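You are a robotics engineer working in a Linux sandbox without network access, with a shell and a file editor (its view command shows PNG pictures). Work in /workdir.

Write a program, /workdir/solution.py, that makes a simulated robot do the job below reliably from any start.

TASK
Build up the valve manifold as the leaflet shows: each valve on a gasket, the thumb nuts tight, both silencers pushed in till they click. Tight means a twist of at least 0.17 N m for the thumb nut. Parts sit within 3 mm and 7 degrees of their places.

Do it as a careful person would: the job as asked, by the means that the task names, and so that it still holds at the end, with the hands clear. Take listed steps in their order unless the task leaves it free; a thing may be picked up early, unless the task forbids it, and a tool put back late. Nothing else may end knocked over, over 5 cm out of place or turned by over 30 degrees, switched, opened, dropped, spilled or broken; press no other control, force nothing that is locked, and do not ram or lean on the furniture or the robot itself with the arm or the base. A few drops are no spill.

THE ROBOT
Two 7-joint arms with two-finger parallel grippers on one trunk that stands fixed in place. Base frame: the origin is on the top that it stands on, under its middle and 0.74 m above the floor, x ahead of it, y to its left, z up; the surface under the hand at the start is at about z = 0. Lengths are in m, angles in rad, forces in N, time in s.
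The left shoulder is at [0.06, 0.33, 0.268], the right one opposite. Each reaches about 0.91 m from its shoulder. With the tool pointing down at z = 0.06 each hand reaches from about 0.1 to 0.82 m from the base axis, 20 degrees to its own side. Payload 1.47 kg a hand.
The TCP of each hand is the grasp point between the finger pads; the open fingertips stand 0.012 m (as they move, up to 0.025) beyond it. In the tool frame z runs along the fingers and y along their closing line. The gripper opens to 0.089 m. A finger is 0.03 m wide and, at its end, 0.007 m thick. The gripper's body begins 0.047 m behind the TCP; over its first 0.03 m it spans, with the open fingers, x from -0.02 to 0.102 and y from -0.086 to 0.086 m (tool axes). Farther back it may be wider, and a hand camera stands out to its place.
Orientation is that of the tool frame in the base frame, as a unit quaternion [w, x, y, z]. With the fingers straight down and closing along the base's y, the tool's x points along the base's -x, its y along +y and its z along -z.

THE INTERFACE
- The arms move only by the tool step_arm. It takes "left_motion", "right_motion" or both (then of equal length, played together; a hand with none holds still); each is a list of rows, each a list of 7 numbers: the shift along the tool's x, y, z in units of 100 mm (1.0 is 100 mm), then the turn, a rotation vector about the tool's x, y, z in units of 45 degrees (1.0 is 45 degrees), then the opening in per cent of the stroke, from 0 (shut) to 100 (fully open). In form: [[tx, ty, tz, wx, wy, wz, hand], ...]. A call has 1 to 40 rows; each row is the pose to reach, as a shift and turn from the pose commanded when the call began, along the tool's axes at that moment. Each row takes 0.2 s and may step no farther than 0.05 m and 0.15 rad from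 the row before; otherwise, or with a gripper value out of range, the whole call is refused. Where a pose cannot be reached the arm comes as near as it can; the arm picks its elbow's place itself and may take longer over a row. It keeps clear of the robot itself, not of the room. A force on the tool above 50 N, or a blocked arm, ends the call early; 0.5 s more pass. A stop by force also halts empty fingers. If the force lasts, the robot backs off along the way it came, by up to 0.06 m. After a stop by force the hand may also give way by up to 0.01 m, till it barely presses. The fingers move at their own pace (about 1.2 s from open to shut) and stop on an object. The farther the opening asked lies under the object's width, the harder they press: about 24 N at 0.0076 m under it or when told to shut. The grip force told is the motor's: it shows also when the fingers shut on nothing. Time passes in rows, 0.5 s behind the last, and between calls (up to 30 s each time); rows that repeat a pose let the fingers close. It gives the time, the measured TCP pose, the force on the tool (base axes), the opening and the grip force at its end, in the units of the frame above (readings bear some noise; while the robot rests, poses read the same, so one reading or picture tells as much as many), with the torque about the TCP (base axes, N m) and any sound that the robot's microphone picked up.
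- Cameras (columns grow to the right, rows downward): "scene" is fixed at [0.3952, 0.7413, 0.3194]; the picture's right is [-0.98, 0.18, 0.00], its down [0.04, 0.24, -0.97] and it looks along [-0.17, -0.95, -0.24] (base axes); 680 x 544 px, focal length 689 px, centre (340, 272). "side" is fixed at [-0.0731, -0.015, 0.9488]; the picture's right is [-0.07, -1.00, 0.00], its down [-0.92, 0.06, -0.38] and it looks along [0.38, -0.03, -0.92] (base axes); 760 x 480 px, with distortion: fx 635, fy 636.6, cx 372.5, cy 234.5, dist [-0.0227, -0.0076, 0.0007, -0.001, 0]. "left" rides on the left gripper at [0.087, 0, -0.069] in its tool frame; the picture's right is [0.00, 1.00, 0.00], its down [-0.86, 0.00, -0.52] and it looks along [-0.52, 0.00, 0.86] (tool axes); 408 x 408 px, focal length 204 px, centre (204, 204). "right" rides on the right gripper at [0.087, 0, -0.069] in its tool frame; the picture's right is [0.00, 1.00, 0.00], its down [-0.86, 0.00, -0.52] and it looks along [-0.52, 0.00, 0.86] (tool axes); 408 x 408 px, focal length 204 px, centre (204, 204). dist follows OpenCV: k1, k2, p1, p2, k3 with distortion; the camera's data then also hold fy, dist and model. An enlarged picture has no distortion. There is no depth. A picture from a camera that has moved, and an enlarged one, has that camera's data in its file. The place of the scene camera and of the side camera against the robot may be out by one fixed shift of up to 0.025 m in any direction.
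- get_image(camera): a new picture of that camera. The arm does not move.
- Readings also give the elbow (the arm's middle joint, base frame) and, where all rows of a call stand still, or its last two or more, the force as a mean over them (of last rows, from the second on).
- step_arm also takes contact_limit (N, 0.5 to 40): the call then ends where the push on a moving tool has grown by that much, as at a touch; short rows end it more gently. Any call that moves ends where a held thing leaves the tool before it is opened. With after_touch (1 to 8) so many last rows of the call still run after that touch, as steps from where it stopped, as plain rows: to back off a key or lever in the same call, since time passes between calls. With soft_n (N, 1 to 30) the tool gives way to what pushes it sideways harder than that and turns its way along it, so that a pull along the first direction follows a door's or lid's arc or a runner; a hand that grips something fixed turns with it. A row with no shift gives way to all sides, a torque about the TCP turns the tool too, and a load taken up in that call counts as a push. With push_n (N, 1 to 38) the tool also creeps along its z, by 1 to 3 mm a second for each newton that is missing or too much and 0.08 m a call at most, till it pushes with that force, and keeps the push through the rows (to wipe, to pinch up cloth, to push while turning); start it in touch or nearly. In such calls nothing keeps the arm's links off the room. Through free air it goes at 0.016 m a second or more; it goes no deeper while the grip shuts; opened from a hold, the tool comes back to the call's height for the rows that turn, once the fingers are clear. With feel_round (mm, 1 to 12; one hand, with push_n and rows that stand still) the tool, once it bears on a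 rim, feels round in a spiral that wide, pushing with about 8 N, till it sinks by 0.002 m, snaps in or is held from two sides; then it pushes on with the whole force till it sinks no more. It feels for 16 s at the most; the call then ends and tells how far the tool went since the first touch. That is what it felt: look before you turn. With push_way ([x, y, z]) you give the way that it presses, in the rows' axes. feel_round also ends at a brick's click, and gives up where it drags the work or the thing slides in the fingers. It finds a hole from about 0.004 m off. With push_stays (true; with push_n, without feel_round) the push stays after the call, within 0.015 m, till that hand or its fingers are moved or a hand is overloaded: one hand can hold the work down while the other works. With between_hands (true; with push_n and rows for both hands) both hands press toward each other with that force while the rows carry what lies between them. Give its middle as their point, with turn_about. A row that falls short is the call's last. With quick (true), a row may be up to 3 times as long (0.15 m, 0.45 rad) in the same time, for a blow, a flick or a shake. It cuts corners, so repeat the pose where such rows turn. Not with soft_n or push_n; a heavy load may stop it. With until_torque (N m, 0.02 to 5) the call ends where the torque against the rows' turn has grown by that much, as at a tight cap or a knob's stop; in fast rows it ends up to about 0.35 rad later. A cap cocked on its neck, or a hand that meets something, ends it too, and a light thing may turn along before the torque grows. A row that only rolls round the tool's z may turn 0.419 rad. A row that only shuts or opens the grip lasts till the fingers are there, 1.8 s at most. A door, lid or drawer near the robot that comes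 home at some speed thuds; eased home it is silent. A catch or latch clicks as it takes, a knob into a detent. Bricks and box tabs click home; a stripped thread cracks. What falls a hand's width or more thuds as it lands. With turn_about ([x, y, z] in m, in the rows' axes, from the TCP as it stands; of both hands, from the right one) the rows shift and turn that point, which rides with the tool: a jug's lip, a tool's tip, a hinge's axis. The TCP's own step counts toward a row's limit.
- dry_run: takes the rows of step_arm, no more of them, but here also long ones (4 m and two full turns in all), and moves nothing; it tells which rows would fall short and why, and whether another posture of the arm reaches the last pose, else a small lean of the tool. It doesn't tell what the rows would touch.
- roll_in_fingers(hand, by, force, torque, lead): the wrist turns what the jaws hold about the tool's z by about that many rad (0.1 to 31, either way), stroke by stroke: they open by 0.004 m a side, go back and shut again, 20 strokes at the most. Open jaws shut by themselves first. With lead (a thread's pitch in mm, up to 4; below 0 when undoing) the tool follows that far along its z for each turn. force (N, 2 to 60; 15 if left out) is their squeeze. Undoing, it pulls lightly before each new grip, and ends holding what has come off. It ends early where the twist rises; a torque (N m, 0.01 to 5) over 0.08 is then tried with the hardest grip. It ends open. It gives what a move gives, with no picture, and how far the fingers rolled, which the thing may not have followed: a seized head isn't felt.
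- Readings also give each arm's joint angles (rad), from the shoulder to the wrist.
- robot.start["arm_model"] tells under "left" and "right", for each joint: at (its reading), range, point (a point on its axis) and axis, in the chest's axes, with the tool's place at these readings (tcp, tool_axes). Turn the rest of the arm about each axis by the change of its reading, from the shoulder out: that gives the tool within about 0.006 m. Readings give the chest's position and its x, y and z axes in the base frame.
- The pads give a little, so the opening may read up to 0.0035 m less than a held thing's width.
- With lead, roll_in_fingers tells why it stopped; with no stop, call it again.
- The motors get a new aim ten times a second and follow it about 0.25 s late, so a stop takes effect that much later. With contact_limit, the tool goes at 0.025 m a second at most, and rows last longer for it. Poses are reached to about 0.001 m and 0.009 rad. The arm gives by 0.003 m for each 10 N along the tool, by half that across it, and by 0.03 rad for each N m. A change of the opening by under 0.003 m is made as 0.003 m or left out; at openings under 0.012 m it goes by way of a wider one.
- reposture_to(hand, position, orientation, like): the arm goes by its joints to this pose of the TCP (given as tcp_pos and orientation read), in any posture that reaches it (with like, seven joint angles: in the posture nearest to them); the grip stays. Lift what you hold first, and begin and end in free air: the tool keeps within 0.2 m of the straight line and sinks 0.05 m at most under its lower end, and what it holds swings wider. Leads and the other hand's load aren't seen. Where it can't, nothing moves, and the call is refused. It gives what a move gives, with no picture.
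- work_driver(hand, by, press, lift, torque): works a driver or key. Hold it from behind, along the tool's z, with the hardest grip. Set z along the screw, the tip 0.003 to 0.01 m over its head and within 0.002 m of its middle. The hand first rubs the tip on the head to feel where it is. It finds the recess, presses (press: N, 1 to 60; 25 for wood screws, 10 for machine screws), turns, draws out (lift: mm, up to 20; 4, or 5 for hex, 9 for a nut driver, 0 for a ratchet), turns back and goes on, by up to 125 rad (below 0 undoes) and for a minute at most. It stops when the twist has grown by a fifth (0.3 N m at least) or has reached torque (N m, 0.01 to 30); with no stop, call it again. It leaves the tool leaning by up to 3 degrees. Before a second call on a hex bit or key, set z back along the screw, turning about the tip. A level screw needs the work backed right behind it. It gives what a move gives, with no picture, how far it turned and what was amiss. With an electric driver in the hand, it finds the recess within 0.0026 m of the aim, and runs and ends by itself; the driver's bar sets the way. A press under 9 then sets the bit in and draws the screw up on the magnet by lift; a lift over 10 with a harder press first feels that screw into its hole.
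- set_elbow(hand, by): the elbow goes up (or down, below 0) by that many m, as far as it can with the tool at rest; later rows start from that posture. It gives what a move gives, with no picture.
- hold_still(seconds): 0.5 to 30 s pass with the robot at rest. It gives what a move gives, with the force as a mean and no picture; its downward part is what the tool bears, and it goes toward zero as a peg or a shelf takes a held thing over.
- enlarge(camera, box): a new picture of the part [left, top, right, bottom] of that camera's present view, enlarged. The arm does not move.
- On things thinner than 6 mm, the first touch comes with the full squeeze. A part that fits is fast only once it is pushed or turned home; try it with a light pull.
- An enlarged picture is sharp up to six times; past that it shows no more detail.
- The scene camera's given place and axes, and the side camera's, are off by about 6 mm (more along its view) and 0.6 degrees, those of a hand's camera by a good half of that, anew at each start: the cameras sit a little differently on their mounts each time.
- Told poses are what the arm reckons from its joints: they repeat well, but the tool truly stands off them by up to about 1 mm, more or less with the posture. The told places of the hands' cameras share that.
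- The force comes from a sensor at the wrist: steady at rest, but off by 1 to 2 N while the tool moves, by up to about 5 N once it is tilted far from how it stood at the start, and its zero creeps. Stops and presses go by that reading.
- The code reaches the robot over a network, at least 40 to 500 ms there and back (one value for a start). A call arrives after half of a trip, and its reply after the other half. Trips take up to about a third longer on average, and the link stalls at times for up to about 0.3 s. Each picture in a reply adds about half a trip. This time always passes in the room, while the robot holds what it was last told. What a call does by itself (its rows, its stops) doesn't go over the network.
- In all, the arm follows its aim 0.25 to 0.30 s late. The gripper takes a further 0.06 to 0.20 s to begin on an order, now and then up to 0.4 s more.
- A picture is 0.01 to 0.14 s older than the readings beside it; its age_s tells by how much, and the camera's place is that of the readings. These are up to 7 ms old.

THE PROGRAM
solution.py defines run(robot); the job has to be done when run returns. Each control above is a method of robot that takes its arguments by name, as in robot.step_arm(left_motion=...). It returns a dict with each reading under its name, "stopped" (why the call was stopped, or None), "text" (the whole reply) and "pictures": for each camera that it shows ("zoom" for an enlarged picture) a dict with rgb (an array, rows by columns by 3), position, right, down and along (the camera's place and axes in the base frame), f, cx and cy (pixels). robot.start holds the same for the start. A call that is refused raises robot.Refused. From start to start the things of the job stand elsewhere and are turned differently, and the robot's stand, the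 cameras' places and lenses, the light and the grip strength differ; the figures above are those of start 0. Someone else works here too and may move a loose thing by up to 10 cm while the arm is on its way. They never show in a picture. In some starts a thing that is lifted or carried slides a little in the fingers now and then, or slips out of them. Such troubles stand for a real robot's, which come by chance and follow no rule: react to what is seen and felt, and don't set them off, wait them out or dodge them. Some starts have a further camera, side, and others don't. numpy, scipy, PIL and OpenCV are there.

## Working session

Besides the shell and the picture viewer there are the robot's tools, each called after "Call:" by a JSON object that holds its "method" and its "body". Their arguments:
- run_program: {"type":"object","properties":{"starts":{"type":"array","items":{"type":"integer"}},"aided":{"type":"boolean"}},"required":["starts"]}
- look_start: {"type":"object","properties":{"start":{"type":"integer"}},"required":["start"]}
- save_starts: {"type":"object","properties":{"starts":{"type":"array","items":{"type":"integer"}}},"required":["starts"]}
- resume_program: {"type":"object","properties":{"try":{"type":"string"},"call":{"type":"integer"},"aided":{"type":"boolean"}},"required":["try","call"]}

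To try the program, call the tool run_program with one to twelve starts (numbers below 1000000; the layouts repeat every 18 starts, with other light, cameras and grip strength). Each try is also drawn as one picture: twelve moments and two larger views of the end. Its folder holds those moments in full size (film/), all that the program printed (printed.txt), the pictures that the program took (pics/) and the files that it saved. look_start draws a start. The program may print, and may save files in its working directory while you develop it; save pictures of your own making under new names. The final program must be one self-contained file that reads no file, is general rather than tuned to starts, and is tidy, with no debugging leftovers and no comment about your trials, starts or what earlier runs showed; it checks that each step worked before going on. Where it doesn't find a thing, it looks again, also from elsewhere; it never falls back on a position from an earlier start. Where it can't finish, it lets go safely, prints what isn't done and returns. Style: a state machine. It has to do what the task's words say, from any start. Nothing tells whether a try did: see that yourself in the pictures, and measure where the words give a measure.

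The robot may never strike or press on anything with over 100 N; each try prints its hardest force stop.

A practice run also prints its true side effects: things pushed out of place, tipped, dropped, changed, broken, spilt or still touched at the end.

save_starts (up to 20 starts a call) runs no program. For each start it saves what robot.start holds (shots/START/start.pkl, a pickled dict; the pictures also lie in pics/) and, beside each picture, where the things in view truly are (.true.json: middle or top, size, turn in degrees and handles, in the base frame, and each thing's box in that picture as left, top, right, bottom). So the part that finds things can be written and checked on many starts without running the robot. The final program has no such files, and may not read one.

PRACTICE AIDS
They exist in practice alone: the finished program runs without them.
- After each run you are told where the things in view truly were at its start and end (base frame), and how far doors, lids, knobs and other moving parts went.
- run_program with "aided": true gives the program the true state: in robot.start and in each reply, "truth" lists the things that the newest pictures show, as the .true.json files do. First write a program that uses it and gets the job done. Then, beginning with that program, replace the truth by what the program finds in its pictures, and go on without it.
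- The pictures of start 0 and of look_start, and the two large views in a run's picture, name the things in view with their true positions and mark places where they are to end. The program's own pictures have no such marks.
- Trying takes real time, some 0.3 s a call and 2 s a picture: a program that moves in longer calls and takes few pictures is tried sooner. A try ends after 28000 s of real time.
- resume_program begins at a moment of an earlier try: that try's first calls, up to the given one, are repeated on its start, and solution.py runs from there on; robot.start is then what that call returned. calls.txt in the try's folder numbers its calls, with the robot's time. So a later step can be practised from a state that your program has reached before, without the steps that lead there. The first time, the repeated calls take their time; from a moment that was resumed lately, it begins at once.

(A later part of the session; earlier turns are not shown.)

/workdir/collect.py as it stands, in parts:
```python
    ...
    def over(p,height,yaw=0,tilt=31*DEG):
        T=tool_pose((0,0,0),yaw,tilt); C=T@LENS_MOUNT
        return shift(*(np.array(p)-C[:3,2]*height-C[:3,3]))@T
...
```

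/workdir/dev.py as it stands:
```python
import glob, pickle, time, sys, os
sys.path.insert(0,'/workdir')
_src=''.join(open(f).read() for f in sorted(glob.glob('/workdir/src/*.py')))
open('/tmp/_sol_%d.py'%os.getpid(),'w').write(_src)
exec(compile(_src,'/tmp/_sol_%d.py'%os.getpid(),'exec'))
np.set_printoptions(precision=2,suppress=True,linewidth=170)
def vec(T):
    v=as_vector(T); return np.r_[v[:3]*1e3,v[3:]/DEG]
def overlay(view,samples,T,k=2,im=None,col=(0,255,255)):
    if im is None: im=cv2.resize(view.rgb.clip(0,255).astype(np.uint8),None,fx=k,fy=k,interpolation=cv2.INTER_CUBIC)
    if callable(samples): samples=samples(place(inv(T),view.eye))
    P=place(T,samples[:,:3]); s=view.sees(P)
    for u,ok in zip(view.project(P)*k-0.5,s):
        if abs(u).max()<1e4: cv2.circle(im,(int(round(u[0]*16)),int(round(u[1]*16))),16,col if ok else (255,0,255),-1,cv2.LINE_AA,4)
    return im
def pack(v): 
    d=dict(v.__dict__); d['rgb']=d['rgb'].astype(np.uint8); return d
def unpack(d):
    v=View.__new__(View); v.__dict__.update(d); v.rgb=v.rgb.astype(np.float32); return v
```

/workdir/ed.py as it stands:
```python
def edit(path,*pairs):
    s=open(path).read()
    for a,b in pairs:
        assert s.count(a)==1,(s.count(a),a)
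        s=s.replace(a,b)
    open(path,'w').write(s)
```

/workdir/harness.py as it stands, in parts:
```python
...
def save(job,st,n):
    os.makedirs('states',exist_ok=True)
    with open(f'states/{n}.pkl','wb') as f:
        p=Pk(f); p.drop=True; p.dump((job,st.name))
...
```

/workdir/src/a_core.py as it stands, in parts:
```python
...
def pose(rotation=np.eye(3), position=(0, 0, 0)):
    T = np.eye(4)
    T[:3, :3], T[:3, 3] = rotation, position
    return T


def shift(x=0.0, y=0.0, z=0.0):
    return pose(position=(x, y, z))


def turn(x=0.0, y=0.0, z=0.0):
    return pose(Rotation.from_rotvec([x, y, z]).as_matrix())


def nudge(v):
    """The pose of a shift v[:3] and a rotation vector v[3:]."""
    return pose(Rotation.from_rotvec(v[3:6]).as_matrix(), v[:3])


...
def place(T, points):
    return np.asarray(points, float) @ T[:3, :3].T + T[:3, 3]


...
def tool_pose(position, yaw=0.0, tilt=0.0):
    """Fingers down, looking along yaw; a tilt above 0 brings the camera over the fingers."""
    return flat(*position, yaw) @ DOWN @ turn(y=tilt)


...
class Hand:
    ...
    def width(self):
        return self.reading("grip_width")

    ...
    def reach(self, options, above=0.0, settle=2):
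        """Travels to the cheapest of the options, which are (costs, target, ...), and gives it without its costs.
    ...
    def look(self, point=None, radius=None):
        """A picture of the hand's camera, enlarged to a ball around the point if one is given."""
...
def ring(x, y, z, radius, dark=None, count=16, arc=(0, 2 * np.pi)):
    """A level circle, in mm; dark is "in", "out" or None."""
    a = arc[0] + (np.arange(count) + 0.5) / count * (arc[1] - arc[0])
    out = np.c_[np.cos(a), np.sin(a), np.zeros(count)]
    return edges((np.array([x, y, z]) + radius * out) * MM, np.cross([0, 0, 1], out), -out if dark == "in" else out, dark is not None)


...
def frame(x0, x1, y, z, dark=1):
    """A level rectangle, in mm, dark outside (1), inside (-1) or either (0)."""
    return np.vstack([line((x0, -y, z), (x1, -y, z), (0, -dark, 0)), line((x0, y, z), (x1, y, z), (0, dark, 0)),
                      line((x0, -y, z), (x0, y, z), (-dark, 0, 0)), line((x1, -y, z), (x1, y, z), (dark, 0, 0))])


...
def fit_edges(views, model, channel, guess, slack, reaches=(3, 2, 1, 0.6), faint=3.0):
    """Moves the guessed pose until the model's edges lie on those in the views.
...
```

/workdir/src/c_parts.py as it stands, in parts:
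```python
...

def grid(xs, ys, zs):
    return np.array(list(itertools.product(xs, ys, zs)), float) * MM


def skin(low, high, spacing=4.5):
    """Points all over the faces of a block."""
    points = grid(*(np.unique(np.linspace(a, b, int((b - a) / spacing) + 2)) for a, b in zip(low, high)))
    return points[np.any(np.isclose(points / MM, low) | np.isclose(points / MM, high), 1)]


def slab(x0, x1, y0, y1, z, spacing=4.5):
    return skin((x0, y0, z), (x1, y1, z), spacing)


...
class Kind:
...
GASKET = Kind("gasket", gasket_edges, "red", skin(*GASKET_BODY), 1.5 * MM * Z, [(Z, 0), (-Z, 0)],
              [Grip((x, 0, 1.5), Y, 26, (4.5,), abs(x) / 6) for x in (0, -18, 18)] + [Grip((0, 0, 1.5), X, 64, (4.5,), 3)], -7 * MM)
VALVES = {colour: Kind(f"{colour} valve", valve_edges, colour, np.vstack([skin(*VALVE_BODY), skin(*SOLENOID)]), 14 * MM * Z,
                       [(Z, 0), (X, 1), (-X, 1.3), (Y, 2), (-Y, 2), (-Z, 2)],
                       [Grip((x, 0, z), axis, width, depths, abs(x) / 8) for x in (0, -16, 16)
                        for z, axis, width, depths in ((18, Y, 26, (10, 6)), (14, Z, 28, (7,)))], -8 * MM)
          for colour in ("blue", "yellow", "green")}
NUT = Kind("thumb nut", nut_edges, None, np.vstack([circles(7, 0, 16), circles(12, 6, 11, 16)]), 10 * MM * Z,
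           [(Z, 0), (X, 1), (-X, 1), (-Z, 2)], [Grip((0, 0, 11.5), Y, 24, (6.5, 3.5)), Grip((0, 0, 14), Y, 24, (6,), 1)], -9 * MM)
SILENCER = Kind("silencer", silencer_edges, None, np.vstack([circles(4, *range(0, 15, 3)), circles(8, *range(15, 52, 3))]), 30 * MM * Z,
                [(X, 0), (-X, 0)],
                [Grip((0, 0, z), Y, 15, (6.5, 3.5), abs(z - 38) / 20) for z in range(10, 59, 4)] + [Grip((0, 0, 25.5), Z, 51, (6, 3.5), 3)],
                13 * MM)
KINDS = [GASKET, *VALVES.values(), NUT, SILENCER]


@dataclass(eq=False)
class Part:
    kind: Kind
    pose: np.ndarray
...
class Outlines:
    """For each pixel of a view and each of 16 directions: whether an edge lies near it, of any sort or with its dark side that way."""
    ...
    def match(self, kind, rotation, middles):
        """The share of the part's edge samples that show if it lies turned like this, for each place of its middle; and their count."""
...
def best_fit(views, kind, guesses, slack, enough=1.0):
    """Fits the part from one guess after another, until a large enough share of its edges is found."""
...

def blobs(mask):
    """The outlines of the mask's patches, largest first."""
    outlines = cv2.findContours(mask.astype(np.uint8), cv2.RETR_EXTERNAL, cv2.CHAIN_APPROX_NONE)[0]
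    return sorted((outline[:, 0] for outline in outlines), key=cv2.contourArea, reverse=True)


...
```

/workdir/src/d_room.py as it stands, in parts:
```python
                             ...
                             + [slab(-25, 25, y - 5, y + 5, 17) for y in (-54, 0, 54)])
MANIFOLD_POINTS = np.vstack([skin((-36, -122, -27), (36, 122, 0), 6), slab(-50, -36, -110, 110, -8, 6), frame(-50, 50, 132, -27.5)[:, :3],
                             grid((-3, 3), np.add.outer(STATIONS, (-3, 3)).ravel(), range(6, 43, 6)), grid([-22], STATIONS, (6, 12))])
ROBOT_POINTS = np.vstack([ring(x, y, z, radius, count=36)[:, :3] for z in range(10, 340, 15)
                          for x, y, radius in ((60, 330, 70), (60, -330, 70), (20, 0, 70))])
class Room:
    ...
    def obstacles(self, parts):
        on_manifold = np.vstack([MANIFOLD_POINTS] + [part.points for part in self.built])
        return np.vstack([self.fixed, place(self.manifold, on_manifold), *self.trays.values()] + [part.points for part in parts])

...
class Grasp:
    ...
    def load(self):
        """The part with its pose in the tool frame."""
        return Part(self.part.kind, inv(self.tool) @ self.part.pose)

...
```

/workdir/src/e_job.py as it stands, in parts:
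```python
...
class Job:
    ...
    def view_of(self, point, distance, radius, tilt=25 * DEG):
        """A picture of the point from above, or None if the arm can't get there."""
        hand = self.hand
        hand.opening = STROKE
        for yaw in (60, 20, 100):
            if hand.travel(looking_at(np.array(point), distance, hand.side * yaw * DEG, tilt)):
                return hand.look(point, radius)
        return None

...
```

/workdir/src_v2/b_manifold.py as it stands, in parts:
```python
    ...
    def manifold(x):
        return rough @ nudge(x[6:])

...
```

View /workdir/v/over.png

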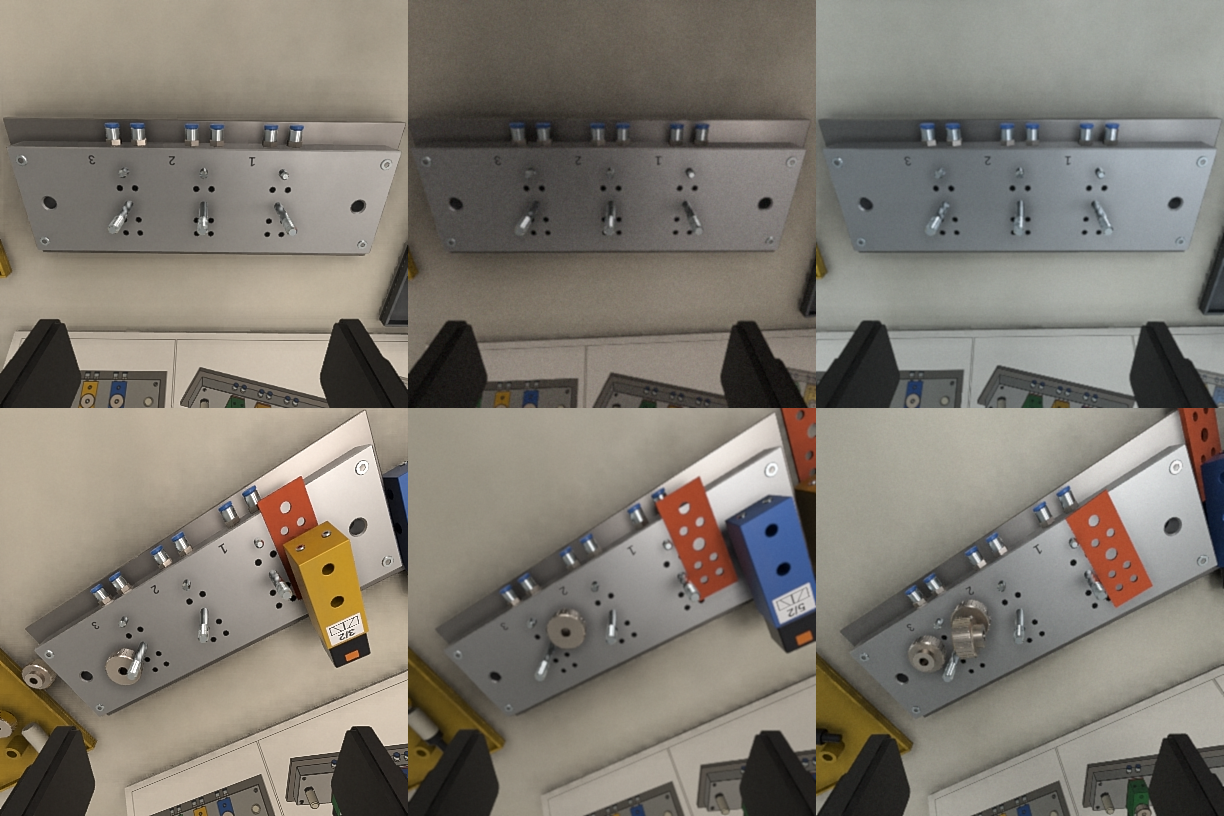

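```bash
cd /workdir && cat > t_track.py <<'E'
from dev import *
from PIL import Image
def medges(eye):
    found=[frame(-35.8,35.8,121.7,0,0)[::2]]+[ring(0,y,0,RE,"in",30) for y in EXHAUSTS]+[ring(x,y,0,RS,None,10) for x in(-28,28) for y in(-114,114)]
    return np.vstack(found)
rng=np.random.default_rng(0)
for RE,RS in((4.6,3.5),(5,3.5),(5,4)):
  out=[];ims=[]
  for s in range(30,36):
    D=pickle.load(open(f'runs/026_start{s}/drops.pkl','rb'))
    for e in D:
        if e['tag']!='over': continue
        v=unpack(e['view']); M=e['manifold']
        f=fit_edges([v],medges,GREY,M,(3,3,0,0,0,2),reaches=(6,3,2,1))
        g=fit_edges([v],medges,GREY,M@nudge(np.r_[rng.uniform(-3,3,2)*MM,0,0,0,rng.uniform(-1,1)*DEG]),(3,3,0,0,0,2),reaches=(6,3,2,1))
        b=fit_edges([v],medges,GREY,M@shift(0.015,0.02),(3,3,0,0,0,2),reaches=(6,3,2,1))
        b2=fit_edges([v],medges,GREY,M@shift(0.0,0.02),(3,3,0,0,0,2),reaches=(6,3,2,1))
        out.append(np.r_[s,f.share,vec(inv(M)@f.pose)[[0,1,5]],vec(inv(f.pose)@g.pose)[[0,1,5]],b.share,b2.share])
        if s==31: ims.append(overlay(v,medges,f.pose,2))
  out=np.array(out); print(RE,RS,out.mean(0),out.std(0))
  if RE==5 and RS==3.5: print(out); Image.fromarray(np.hstack([ims[0],ims[-1]])).save('v/over.png')
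E
python t_track.py
```

```text
4.6 3.5 [32.5   0.71 -0.36 -0.1  -0.06  0.03  0.03  0.01  0.19  0.45] [1.71 0.08 0.26 0.35 0.09 0.13 0.18 0.05 0.04 0.05]
5 3.5 [32.5   0.67 -0.33 -0.2  -0.09  0.    0.1   0.01  0.19  0.44] [1.71 0.07 0.25 0.27 0.1  0.12 0.47 0.07 0.04 0.05]
[[30.    0.75  0.07 -0.43 -0.1  -0.    0.07  0.    0.13  0.46]
 [30.    0.8  -0.02  0.25 -0.15 -0.06  0.07  0.06  0.2   0.51]
 [30.    0.72 -0.27 -0.08 -0.15  0.19  0.01  0.11  0.19  0.33]
 [30.    0.76 -0.44 -0.02 -0.1  -0.   -0.    0.    0.24  0.47]
 [31.    0.66 -0.71 -0.25 -0.18  0.01  0.02  0.02  0.11  0.46]
 [31.    0.68 -0.59  0.22  0.09  0.02 -0.21 -0.01  0.17  0.5 ]
 [31.    0.56 -0.45 -0.11 -0.1   0.03  0.1  -0.02  0.2   0.39]
 [31.    0.64 -0.36  0.15 -0.2   0.   -0.01  0.    0.22  0.46]
 [32.    0.6  -0.06 -0.3  -0.22 -0.53  0.29  0.28  0.16  0.38]
 [32.    0.68 -0.04 -0.38  0.04  0.01 -0.   -0.02  0.15  0.45]
 [32.    0.54 -0.19 -0.42 -0.23  0.03  2.29 -0.01  0.17  0.35]
 [32.    0.54  0.01  0.05 -0.26  0.01 -0.15 -0.    0.24  0.44]
 [33.    0.67 -0.49 -0.6  -0.12 -0.03  0.06  0.03  0.17  0.34]
 [33.    0.71 -0.35 -0.01  0.09  0.04 -0.12 -0.06  0.17  0.46]
 [33.    0.66 -0.85 -0.71 -0.12  0.08  0.    0.01  0.12  0.37]
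 [33.    0.76 -0.72 -0.45 -0.07 -0.01  0.   -0.01  0.23  0.43]
 [34.    0.75 -0.42 -0.41  0.03 -0.01 -0.01 -0.    0.18  0.5 ]
 [34.    0.64 -0.53  0.16  0.06  0.   -0.15 -0.01  0.22  0.49]
 [34.    0.57 -0.5  -0.09 -0.01  0.   -0.01  0.    0.19  0.43]
 [34.    0.63 -0.11 -0.23 -0.19 -0.    0.04  0.    0.23  0.49]
 [35.    0.67 -0.4  -0.68 -0.13  0.02  0.04 -0.02  0.29  0.47]
 [35.    0.68 -0.21 -0.13  0.01 -0.01  0.01  0.01  0.2   0.47]
 [35.    0.67 -0.13 -0.23 -0.07  0.21  0.03 -0.15  0.22  0.46]
 [35.    0.73 -0.1  -0.18  0.   -0.   -0.    0.    0.17  0.51]]
5 4 [32.5   0.65 -0.3  -0.07 -0.11  0.01  0.04  0.01  0.19  0.44] [1.71 0.07 0.25 0.28 0.1  0.06 0.33 0.05 0.04 0.05]
```

View /workdir/v/over.png

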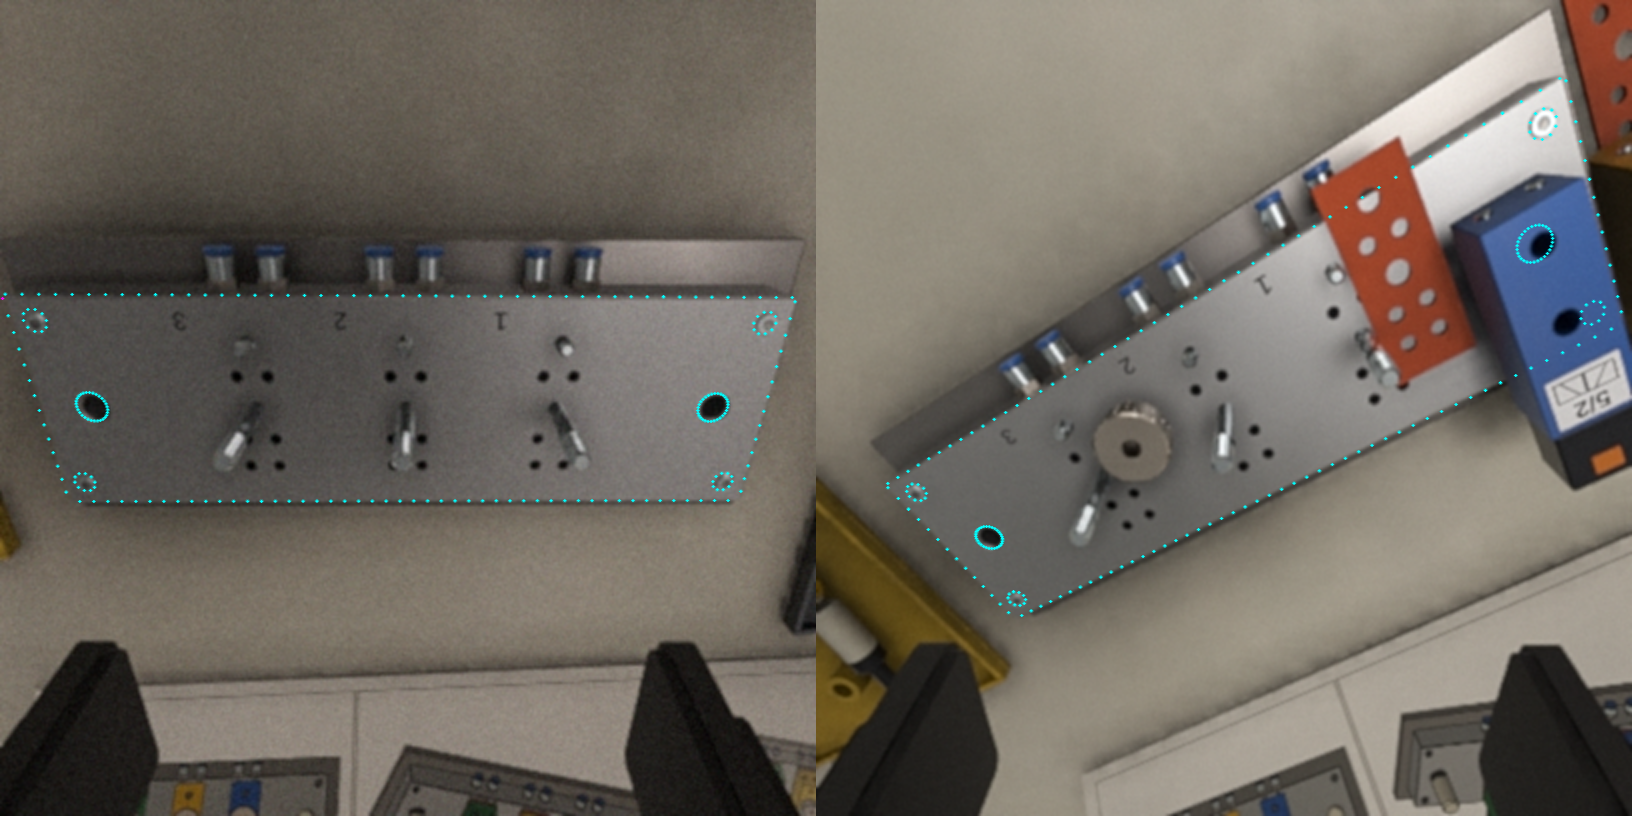

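```bash
cd /workdir && python - <<'E'
from ed import edit
edit('src/c_parts.py',
('''def grid(xs''','''def manifold_edges(eye):
    """The two ends of its top, which the valves leave free."""
    outline = frame(-36.1, 35.7, 121.7, 0, 0)
    return np.vstack([outline[np.abs(outline[:, 1]) > 75 * MM]] + [ring(0, y, 0, 4.6, "in", 24) for y in EXHAUSTS]
                     + [ring(x, y, 0, 3.5, None, 8) for x in (-28, 28) for y in (-114, 114)])


def grid(xs'''),
('''KINDS = [GASKET, *VALVES.values(), NUT, SILENCER]
''','''KINDS = [GASKET, *VALVES.values(), NUT, SILENCER]
MANIFOLD = Kind("manifold", manifold_edges, "metal",
                np.vstack([skin((-36, -122, -27), (36, 122, 0), 6), slab(-50, -36, -65, 65, -8, 6), frame(-50, 50, 132, -27.5)[:, :3],
                           grid((-3, 3), np.add.outer(STATIONS, (-3, 3)).ravel(), range(6, 43, 6)), grid([-22], STATIONS, (6, 12))]),
                0 * Z, [], [], 0)
'''),
('''def blobs(mask''','''def relocate_manifold(view, was, far):
    """Fits the manifold near where it was or, if far, anywhere within a hand's width of that."""
    guesses = []
    if far:
        outlines, places = Outlines(view, GREY, was[:3, 3]), place(was, slab(-110, 110, -110, 110, 0, 2.1))
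        for yaw in range(-30, 31):
            rotation = (was @ turn(z=yaw * DEG))[:3, :3]
            shares = outlines.match(MANIFOLD, rotation, places)[0]
            guesses.append((shares.max(), pose(rotation, places[shares.argmax()])))
    guesses.sort(key=lambda guess: -guess[0])
    return best_fit([view], MANIFOLD, [was] + [T for _, T in guesses[:3]], (3, 3, 0, 0, 0, 2))


def blobs(mask'''))
edit('src/d_room.py',
('''MANIFOLD_POINTS = np.vstack([skin((-36, -122, -27), (36, 122, 0), 6), slab(-50, -36, -110, 110, -8, 6), frame(-50, 50, 132, -27.5)[:, :3],
                             grid((-3, 3), np.add.outer(STATIONS, (-3, 3)).ravel(), range(6, 43, 6)), grid([-22], STATIONS, (6, 12))])
''',''),
('[MANIFOLD_POINTS]','[MANIFOLD.bulk]'))
edit('src/e_job.py',
('''        hand = self.hand
        hand.opening = STROKE
        hand.reach([([abs(yaw - 20) / 20], tool_pose(place(hand.manifold, (0.01, 0, 0.13)), hand.side * yaw * DEG)) for yaw in (20, 0, 40)])
        hand.look(hand.manifold[:3, 3], 0.135)
''','''        """Looks at the manifold from above and, if it has been moved, takes its new place for both hands."""
        hand = self.hand
        hand.opening = STROKE
        for _ in range(3):
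            hand.reach([([abs(yaw - 15) / 20], tool_pose(place(hand.manifold, (0.01, 0, 0.13)), hand.side * yaw * DEG)) for yaw in (15, 0, 40)])
            fit = relocate_manifold(hand.look(hand.manifold[:3, 3], 0.14), hand.manifold, far=False)
            if fit.share < 0.45:
                fit = relocate_manifold(hand.look(), hand.manifold, far=True)
            moved, ends = inv(hand.manifold) @ fit.pose, grid([0], EXHAUSTS, [0])
            if fit.share < 0.45 or np.linalg.norm(place(moved, ends) - ends, axis=1).max() < 1.3 * MM:
                return
            for holder in (*self.hands, self.room):
                holder.manifold = holder.manifold @ moved
'''))
E
cat > t_track.py <<'E'
from dev import *
rng=np.random.default_rng(0)
out=[]
for s in range(30,36):
    D=pickle.load(open(f'runs/026_start{s}/drops.pkl','rb'))
    for e in D:
        if e['tag']!='over': continue
        v=unpack(e['view']); M=e['manifold']
        f=relocate_manifold(v,M,False)
        g=relocate_manifold(v,M@nudge(np.r_[rng.uniform(-2,2,2)*MM,0,0,0,rng.uniform(-.7,.7)*DEG]),False)
        b2=relocate_manifold(v,M@shift(0.0,0.02),False); b3=relocate_manifold(v,M@shift(0.0,0.005),False)
        t0=time.time(); h=relocate_manifold(v,M@nudge(np.r_[rng.uniform(-70,70,2)*MM,0,0,0,rng.uniform(-20,20)*DEG]),True)
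        out.append(np.r_[s,f.share,vec(inv(M)@f.pose)[[0,1,5]],vec(inv(f.pose)@g.pose)[[0,1,5]],b2.share,b3.share,h.share,vec(inv(f.pose)@h.pose)[[0,1,5]],time.time()-t0])
out=np.array(out); print(out); print(out.mean(0)); print(out.std(0))
E
python t_track.py
```

```text
[[30.    0.71  0.22 -0.38 -0.03  0.01 -0.11 -0.    0.39  0.4   0.73  0.   -0.06 -0.    0.82]
 [30.    0.68 -0.1   0.61  0.02  0.2  -0.01 -0.11  0.43  0.44  0.69  0.43 -0.02 -0.24  0.68]
 [30.    0.66 -0.03 -0.05 -0.25  0.91 -0.08  0.49  0.36  0.45  0.69 -0.49  0.03  0.27  0.65]
 [30.    0.74 -0.46 -0.08  0.04 -0.    0.   -0.    0.39  0.41  0.75  0.   -0.   -0.    0.72]
 [31.    0.67 -0.46 -0.06 -0.    0.21  0.06  0.11  0.28  0.42  0.67  0.04  0.08 -0.01  0.66]
 [31.    0.67 -0.06  0.38 -0.11  0.01  0.    0.    0.35  0.36  0.71 -0.06  0.01  0.03  0.68]
 [31.    0.57 -0.12  0.27 -0.1   0.02  0.02 -0.01  0.32  0.39  0.57 -0.    0.03  0.    0.75]
 [31.    0.67 -0.03  0.17 -0.21 -0.    0.01  0.    0.35  0.41  0.67  0.    0.01  0.    0.63]
 [32.    0.63 -0.43 -0.44  0.12  0.    0.89  0.01  0.34  0.36  0.63  0.02 -0.02  0.01  0.67]
 [32.    0.64  0.01  0.27  0.07 -0.02 -0.87  0.    0.37  0.36  0.79 -0.01 -0.28 -0.    0.72]
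 [32.    0.46  0.    0.09 -0.23  0.02 -0.09  0.01  0.26  0.31  0.46  0.03  0.05  0.01  0.69]
 [32.    0.51  0.33  0.18 -0.26 -0.04  0.94  0.02  0.36  0.37  0.5  -0.01  0.02 -0.01  0.76]
 [33.    0.61 -0.76 -0.57  0.1   0.57  0.7  -0.24  0.27  0.31  0.59 -0.   -0.04  0.    0.65]
 [33.    0.81  0.08  0.01 -0.1   1.16  0.    0.68  0.4   0.38  0.81 -0.34  0.05  0.2   0.65]
 [33.    0.69 -1.11 -0.69  0.    0.01  0.02 -0.    0.31  0.37  0.69  0.02  0.    0.03  0.63]
 [33.    0.78 -0.74 -0.42  0.09  1.36  1.36 -0.89  0.38  0.35  0.78  0.    0.    0.    0.61]
 [34.    0.73 -0.39 -0.81  0.08  0.06  1.21 -0.02  0.42  0.43  0.73  0.08  0.31 -0.04  0.65]
 [34.    0.59  0.08  0.21 -0.19 -0.    0.    0.    0.44  0.4   0.61  0.87 -0.93  0.85  0.69]
 [34.    0.6  -0.3   0.28 -0.05 -0.    0.01  0.    0.36  0.44  0.6  -0.   -0.01  0.    0.7 ]
 [34.    0.6   0.27  0.16 -0.21 -0.   -0.    0.    0.37  0.39  0.6   0.   -0.   -0.    1.07]
 [35.    0.67 -0.47 -0.69  0.01  0.   -0.19  0.    0.38  0.43  0.72  0.   -0.28  0.    0.81]
 [35.    0.73 -0.14 -0.11  0.03  0.56  0.04 -0.33  0.39  0.35  0.73  0.    0.    0.    0.8 ]
 [35.    0.72 -0.16 -0.14  0.08  0.   -0.   -0.    0.37  0.46  0.72 -0.   -0.01  0.    0.82]
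 [35.    0.72 -0.08 -0.14  0.04  0.67  0.08  0.38  0.44  0.48  0.73 -0.01  0.    0.    0.8 ]]
[32.5   0.66 -0.2  -0.08 -0.04  0.24  0.17  0.    0.36  0.39  0.67  0.02 -0.04  0.05  0.72]
[1.71 0.08 0.34 0.37 0.12 0.4  0.49 0.28 0.05 0.04 0.09 0.23 0.21 0.19 0.1 ]
```

```bash
cd /workdir && python - <<'E'
from ed import edit
edit('src/c_parts.py',
('''    """The two ends of its top, which the valves leave free."""
    outline = frame(-36.1, 35.7, 121.7, 0, 0)
    return np.vstack([outline[np.abs(outline[:, 1]) > 75 * MM]] + [ring(0, y, 0, 4.6, "in", 24) for y in EXHAUSTS]
                     + [ring(x, y, 0, 3.5, None, 8) for x in (-28, 28) for y in (-114, 114)])''',
'''    """Those of its top that the valves leave free."""
    outline = frame(-36.1, 35.7, 121.7, 0, 0)[::2]
    return np.vstack([outline[(np.abs(outline[:, 1]) > 75 * MM) | (outline[:, 0] < 0)]] + [ring(0, y, 0, 4.6, "in", 30) for y in EXHAUSTS]
                     + [ring(x, y, 0, 3.5, None, 8) for x in (-28, 28) for y in (-114, 114)])'''),
('''def relocate_manifold(view, was, far):
    """Fits the manifold near where it was or, if far, anywhere within a hand's width of that."""
    guesses = []
    if far:
        outlines, places = Outlines(view, GREY, was[:3, 3]), place(was, slab(-110, 110, -110, 110, 0, 2.1))
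        for yaw in range(-30, 31):
            rotation = (was @ turn(z=yaw * DEG))[:3, :3]
            shares = outlines.match(MANIFOLD, rotation, places)[0]
            guesses.append((shares.max(), pose(rotation, places[shares.argmax()])))
    guesses.sort(key=lambda guess: -guess[0])
    return best_fit([view], MANIFOLD, [was] + [T for _, T in guesses[:3]], (3, 3, 0, 0, 0, 2))
''','''def relocate_manifold(view, was):
    """Fits the manifold where it was, unless it fits clearly better elsewhere within a hand's width."""
    outlines, places, guesses = Outlines(view, GREY, was[:3, 3]), place(was, slab(-110, 110, -110, 110, 0, 2.1)), []
    for yaw in range(-30, 31):
        rotation = (was @ turn(z=yaw * DEG))[:3, :3]
        shares = outlines.match(MANIFOLD, rotation, places)[0]
        guesses.append((shares.max(), pose(rotation, places[shares.argmax()])))
    guesses.sort(key=lambda guess: -guess[0])
    here, there = (best_fit([view], MANIFOLD, poses, (3, 3, 0, 0, 0, 2)) for poses in ([was], [T for _, T in guesses[:3]]))
    return there if there.share > here.share + 0.1 else here
'''))
edit('src/e_job.py',('hand.manifold, far=False)','hand.manifold)'),('hand.manifold, far=True)','hand.manifold)'),
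('''            if fit.share < 0.45:
                fit = relocate''','''            if fit.share < 0.4:
                fit = relocate'''),('if fit.share < 0.45 or np','if fit.share < 0.4 or np'))
E
sed -i 's/,False)/)/g; s/,True)/)/g' t_track.py; python t_track.py
```

```text
[[30.    0.7   0.23 -0.31 -0.01  0.01 -0.09 -0.01  0.68  0.7   0.7   0.   -0.02 -0.    0.78]
 [30.    0.74  0.27  0.59 -0.19  0.02  0.01 -0.01  0.76  0.75  0.74 -0.1   0.01  0.06  0.83]
 [30.    0.62  0.06  0.04 -0.28  0.19 -0.13  0.17  0.62  0.73  0.66  0.05 -0.   -0.12  0.81]
 [30.    0.68 -0.44 -0.09  0.06  0.   -0.   -0.    0.69  0.72  0.68  0.01  0.01 -0.    0.9 ]
 [31.    0.74 -0.27  0.35 -0.08  0.03 -0.03  0.01  0.73  0.75  0.74  0.01  0.01  0.    0.87]
 [31.    0.71 -0.16  0.4  -0.08 -0.02 -0.01  0.01  0.72  0.72  0.71 -0.04  0.02  0.01  0.91]
 [31.    0.56  0.21  0.19 -0.27 -0.02  0.    0.01  0.58  0.57  0.57 -0.09 -0.02  0.05  0.81]
 [31.    0.64 -0.01  0.13 -0.22  0.   -0.01  0.    0.63  0.63  0.64  0.   -0.   -0.    0.71]
 [32.    0.53 -0.14 -0.24 -0.   -0.27  0.65  0.15  0.57  0.55  0.58  0.2  -0.    0.11  0.84]
 [32.    0.66  0.39  0.19 -0.18 -0.13 -0.49  0.1   0.71  0.76  0.74 -0.15 -0.1   0.11  0.82]
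 [32.    0.5   0.29  0.29 -0.13  0.01 -0.02 -0.01  0.52  0.52  0.49  0.05 -0.01  0.03  0.92]
 [32.    0.54  0.36  0.05 -0.28 -0.04  1.06  0.    0.55  0.55  0.55  0.    0.28 -0.05  0.76]
 [33.    0.61 -0.13 -0.07 -0.12  0.    0.16  0.    0.64  0.64  0.65 -0.   -0.05  0.    0.8 ]
 [33.    0.76  0.06  0.08 -0.09 -0.   -0.    0.    0.78  0.77  0.76 -0.01  0.01  0.01  0.83]
 [33.    0.63 -0.77 -0.59  0.05 -0.01  0.01 -0.01  0.65  0.66  0.68  0.07 -0.05 -0.    0.75]
 [33.    0.71 -0.71 -0.4   0.09 -0.    0.01  0.    0.72  0.72  0.71  0.   -0.   -0.    0.75]
 [34.    0.72 -0.11 -0.47  0.01 -0.01  0.85 -0.02  0.72  0.74  0.73  0.    0.07  0.01  0.78]
 [34.    0.71 -0.21 -0.75 -0.01  0.14  0.99 -0.1   0.7   0.73  0.7  -0.01  0.02  0.    0.81]
 [34.    0.52 -0.19  0.41 -0.08 -0.02  0.    0.01  0.52  0.52  0.52  0.01 -0.   -0.    0.86]
 [34.    0.56  0.25  0.16 -0.23 -0.   -0.    0.    0.56  0.56  0.56 -0.    0.   -0.    1.06]
 [35.    0.66 -0.21 -0.72  0.13 -0.02 -0.09 -0.01  0.66  0.66  0.66 -0.02 -0.13 -0.    0.88]
 [35.    0.66  0.41 -0.07 -0.3  -0.   -0.01  0.    0.68  0.66  0.67 -0.    0.    0.    0.86]
 [35.    0.64 -0.08 -0.13  0.1   0.6   0.08 -0.4   0.64  0.65  0.65  0.6   0.11 -0.41  0.85]
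 [35.    0.68 -0.05 -0.04  0.06  0.   -0.07  0.    0.68  0.68  0.69 -0.01 -0.03  0.    0.8 ]]
[32.5   0.65 -0.04 -0.04 -0.08  0.02  0.12 -0.    0.65  0.66  0.66  0.02  0.01 -0.01  0.83]
[1.71 0.08 0.31 0.35 0.13 0.15 0.37 0.1  0.07 0.08 0.07 0.14 0.07 0.09 0.07]
```

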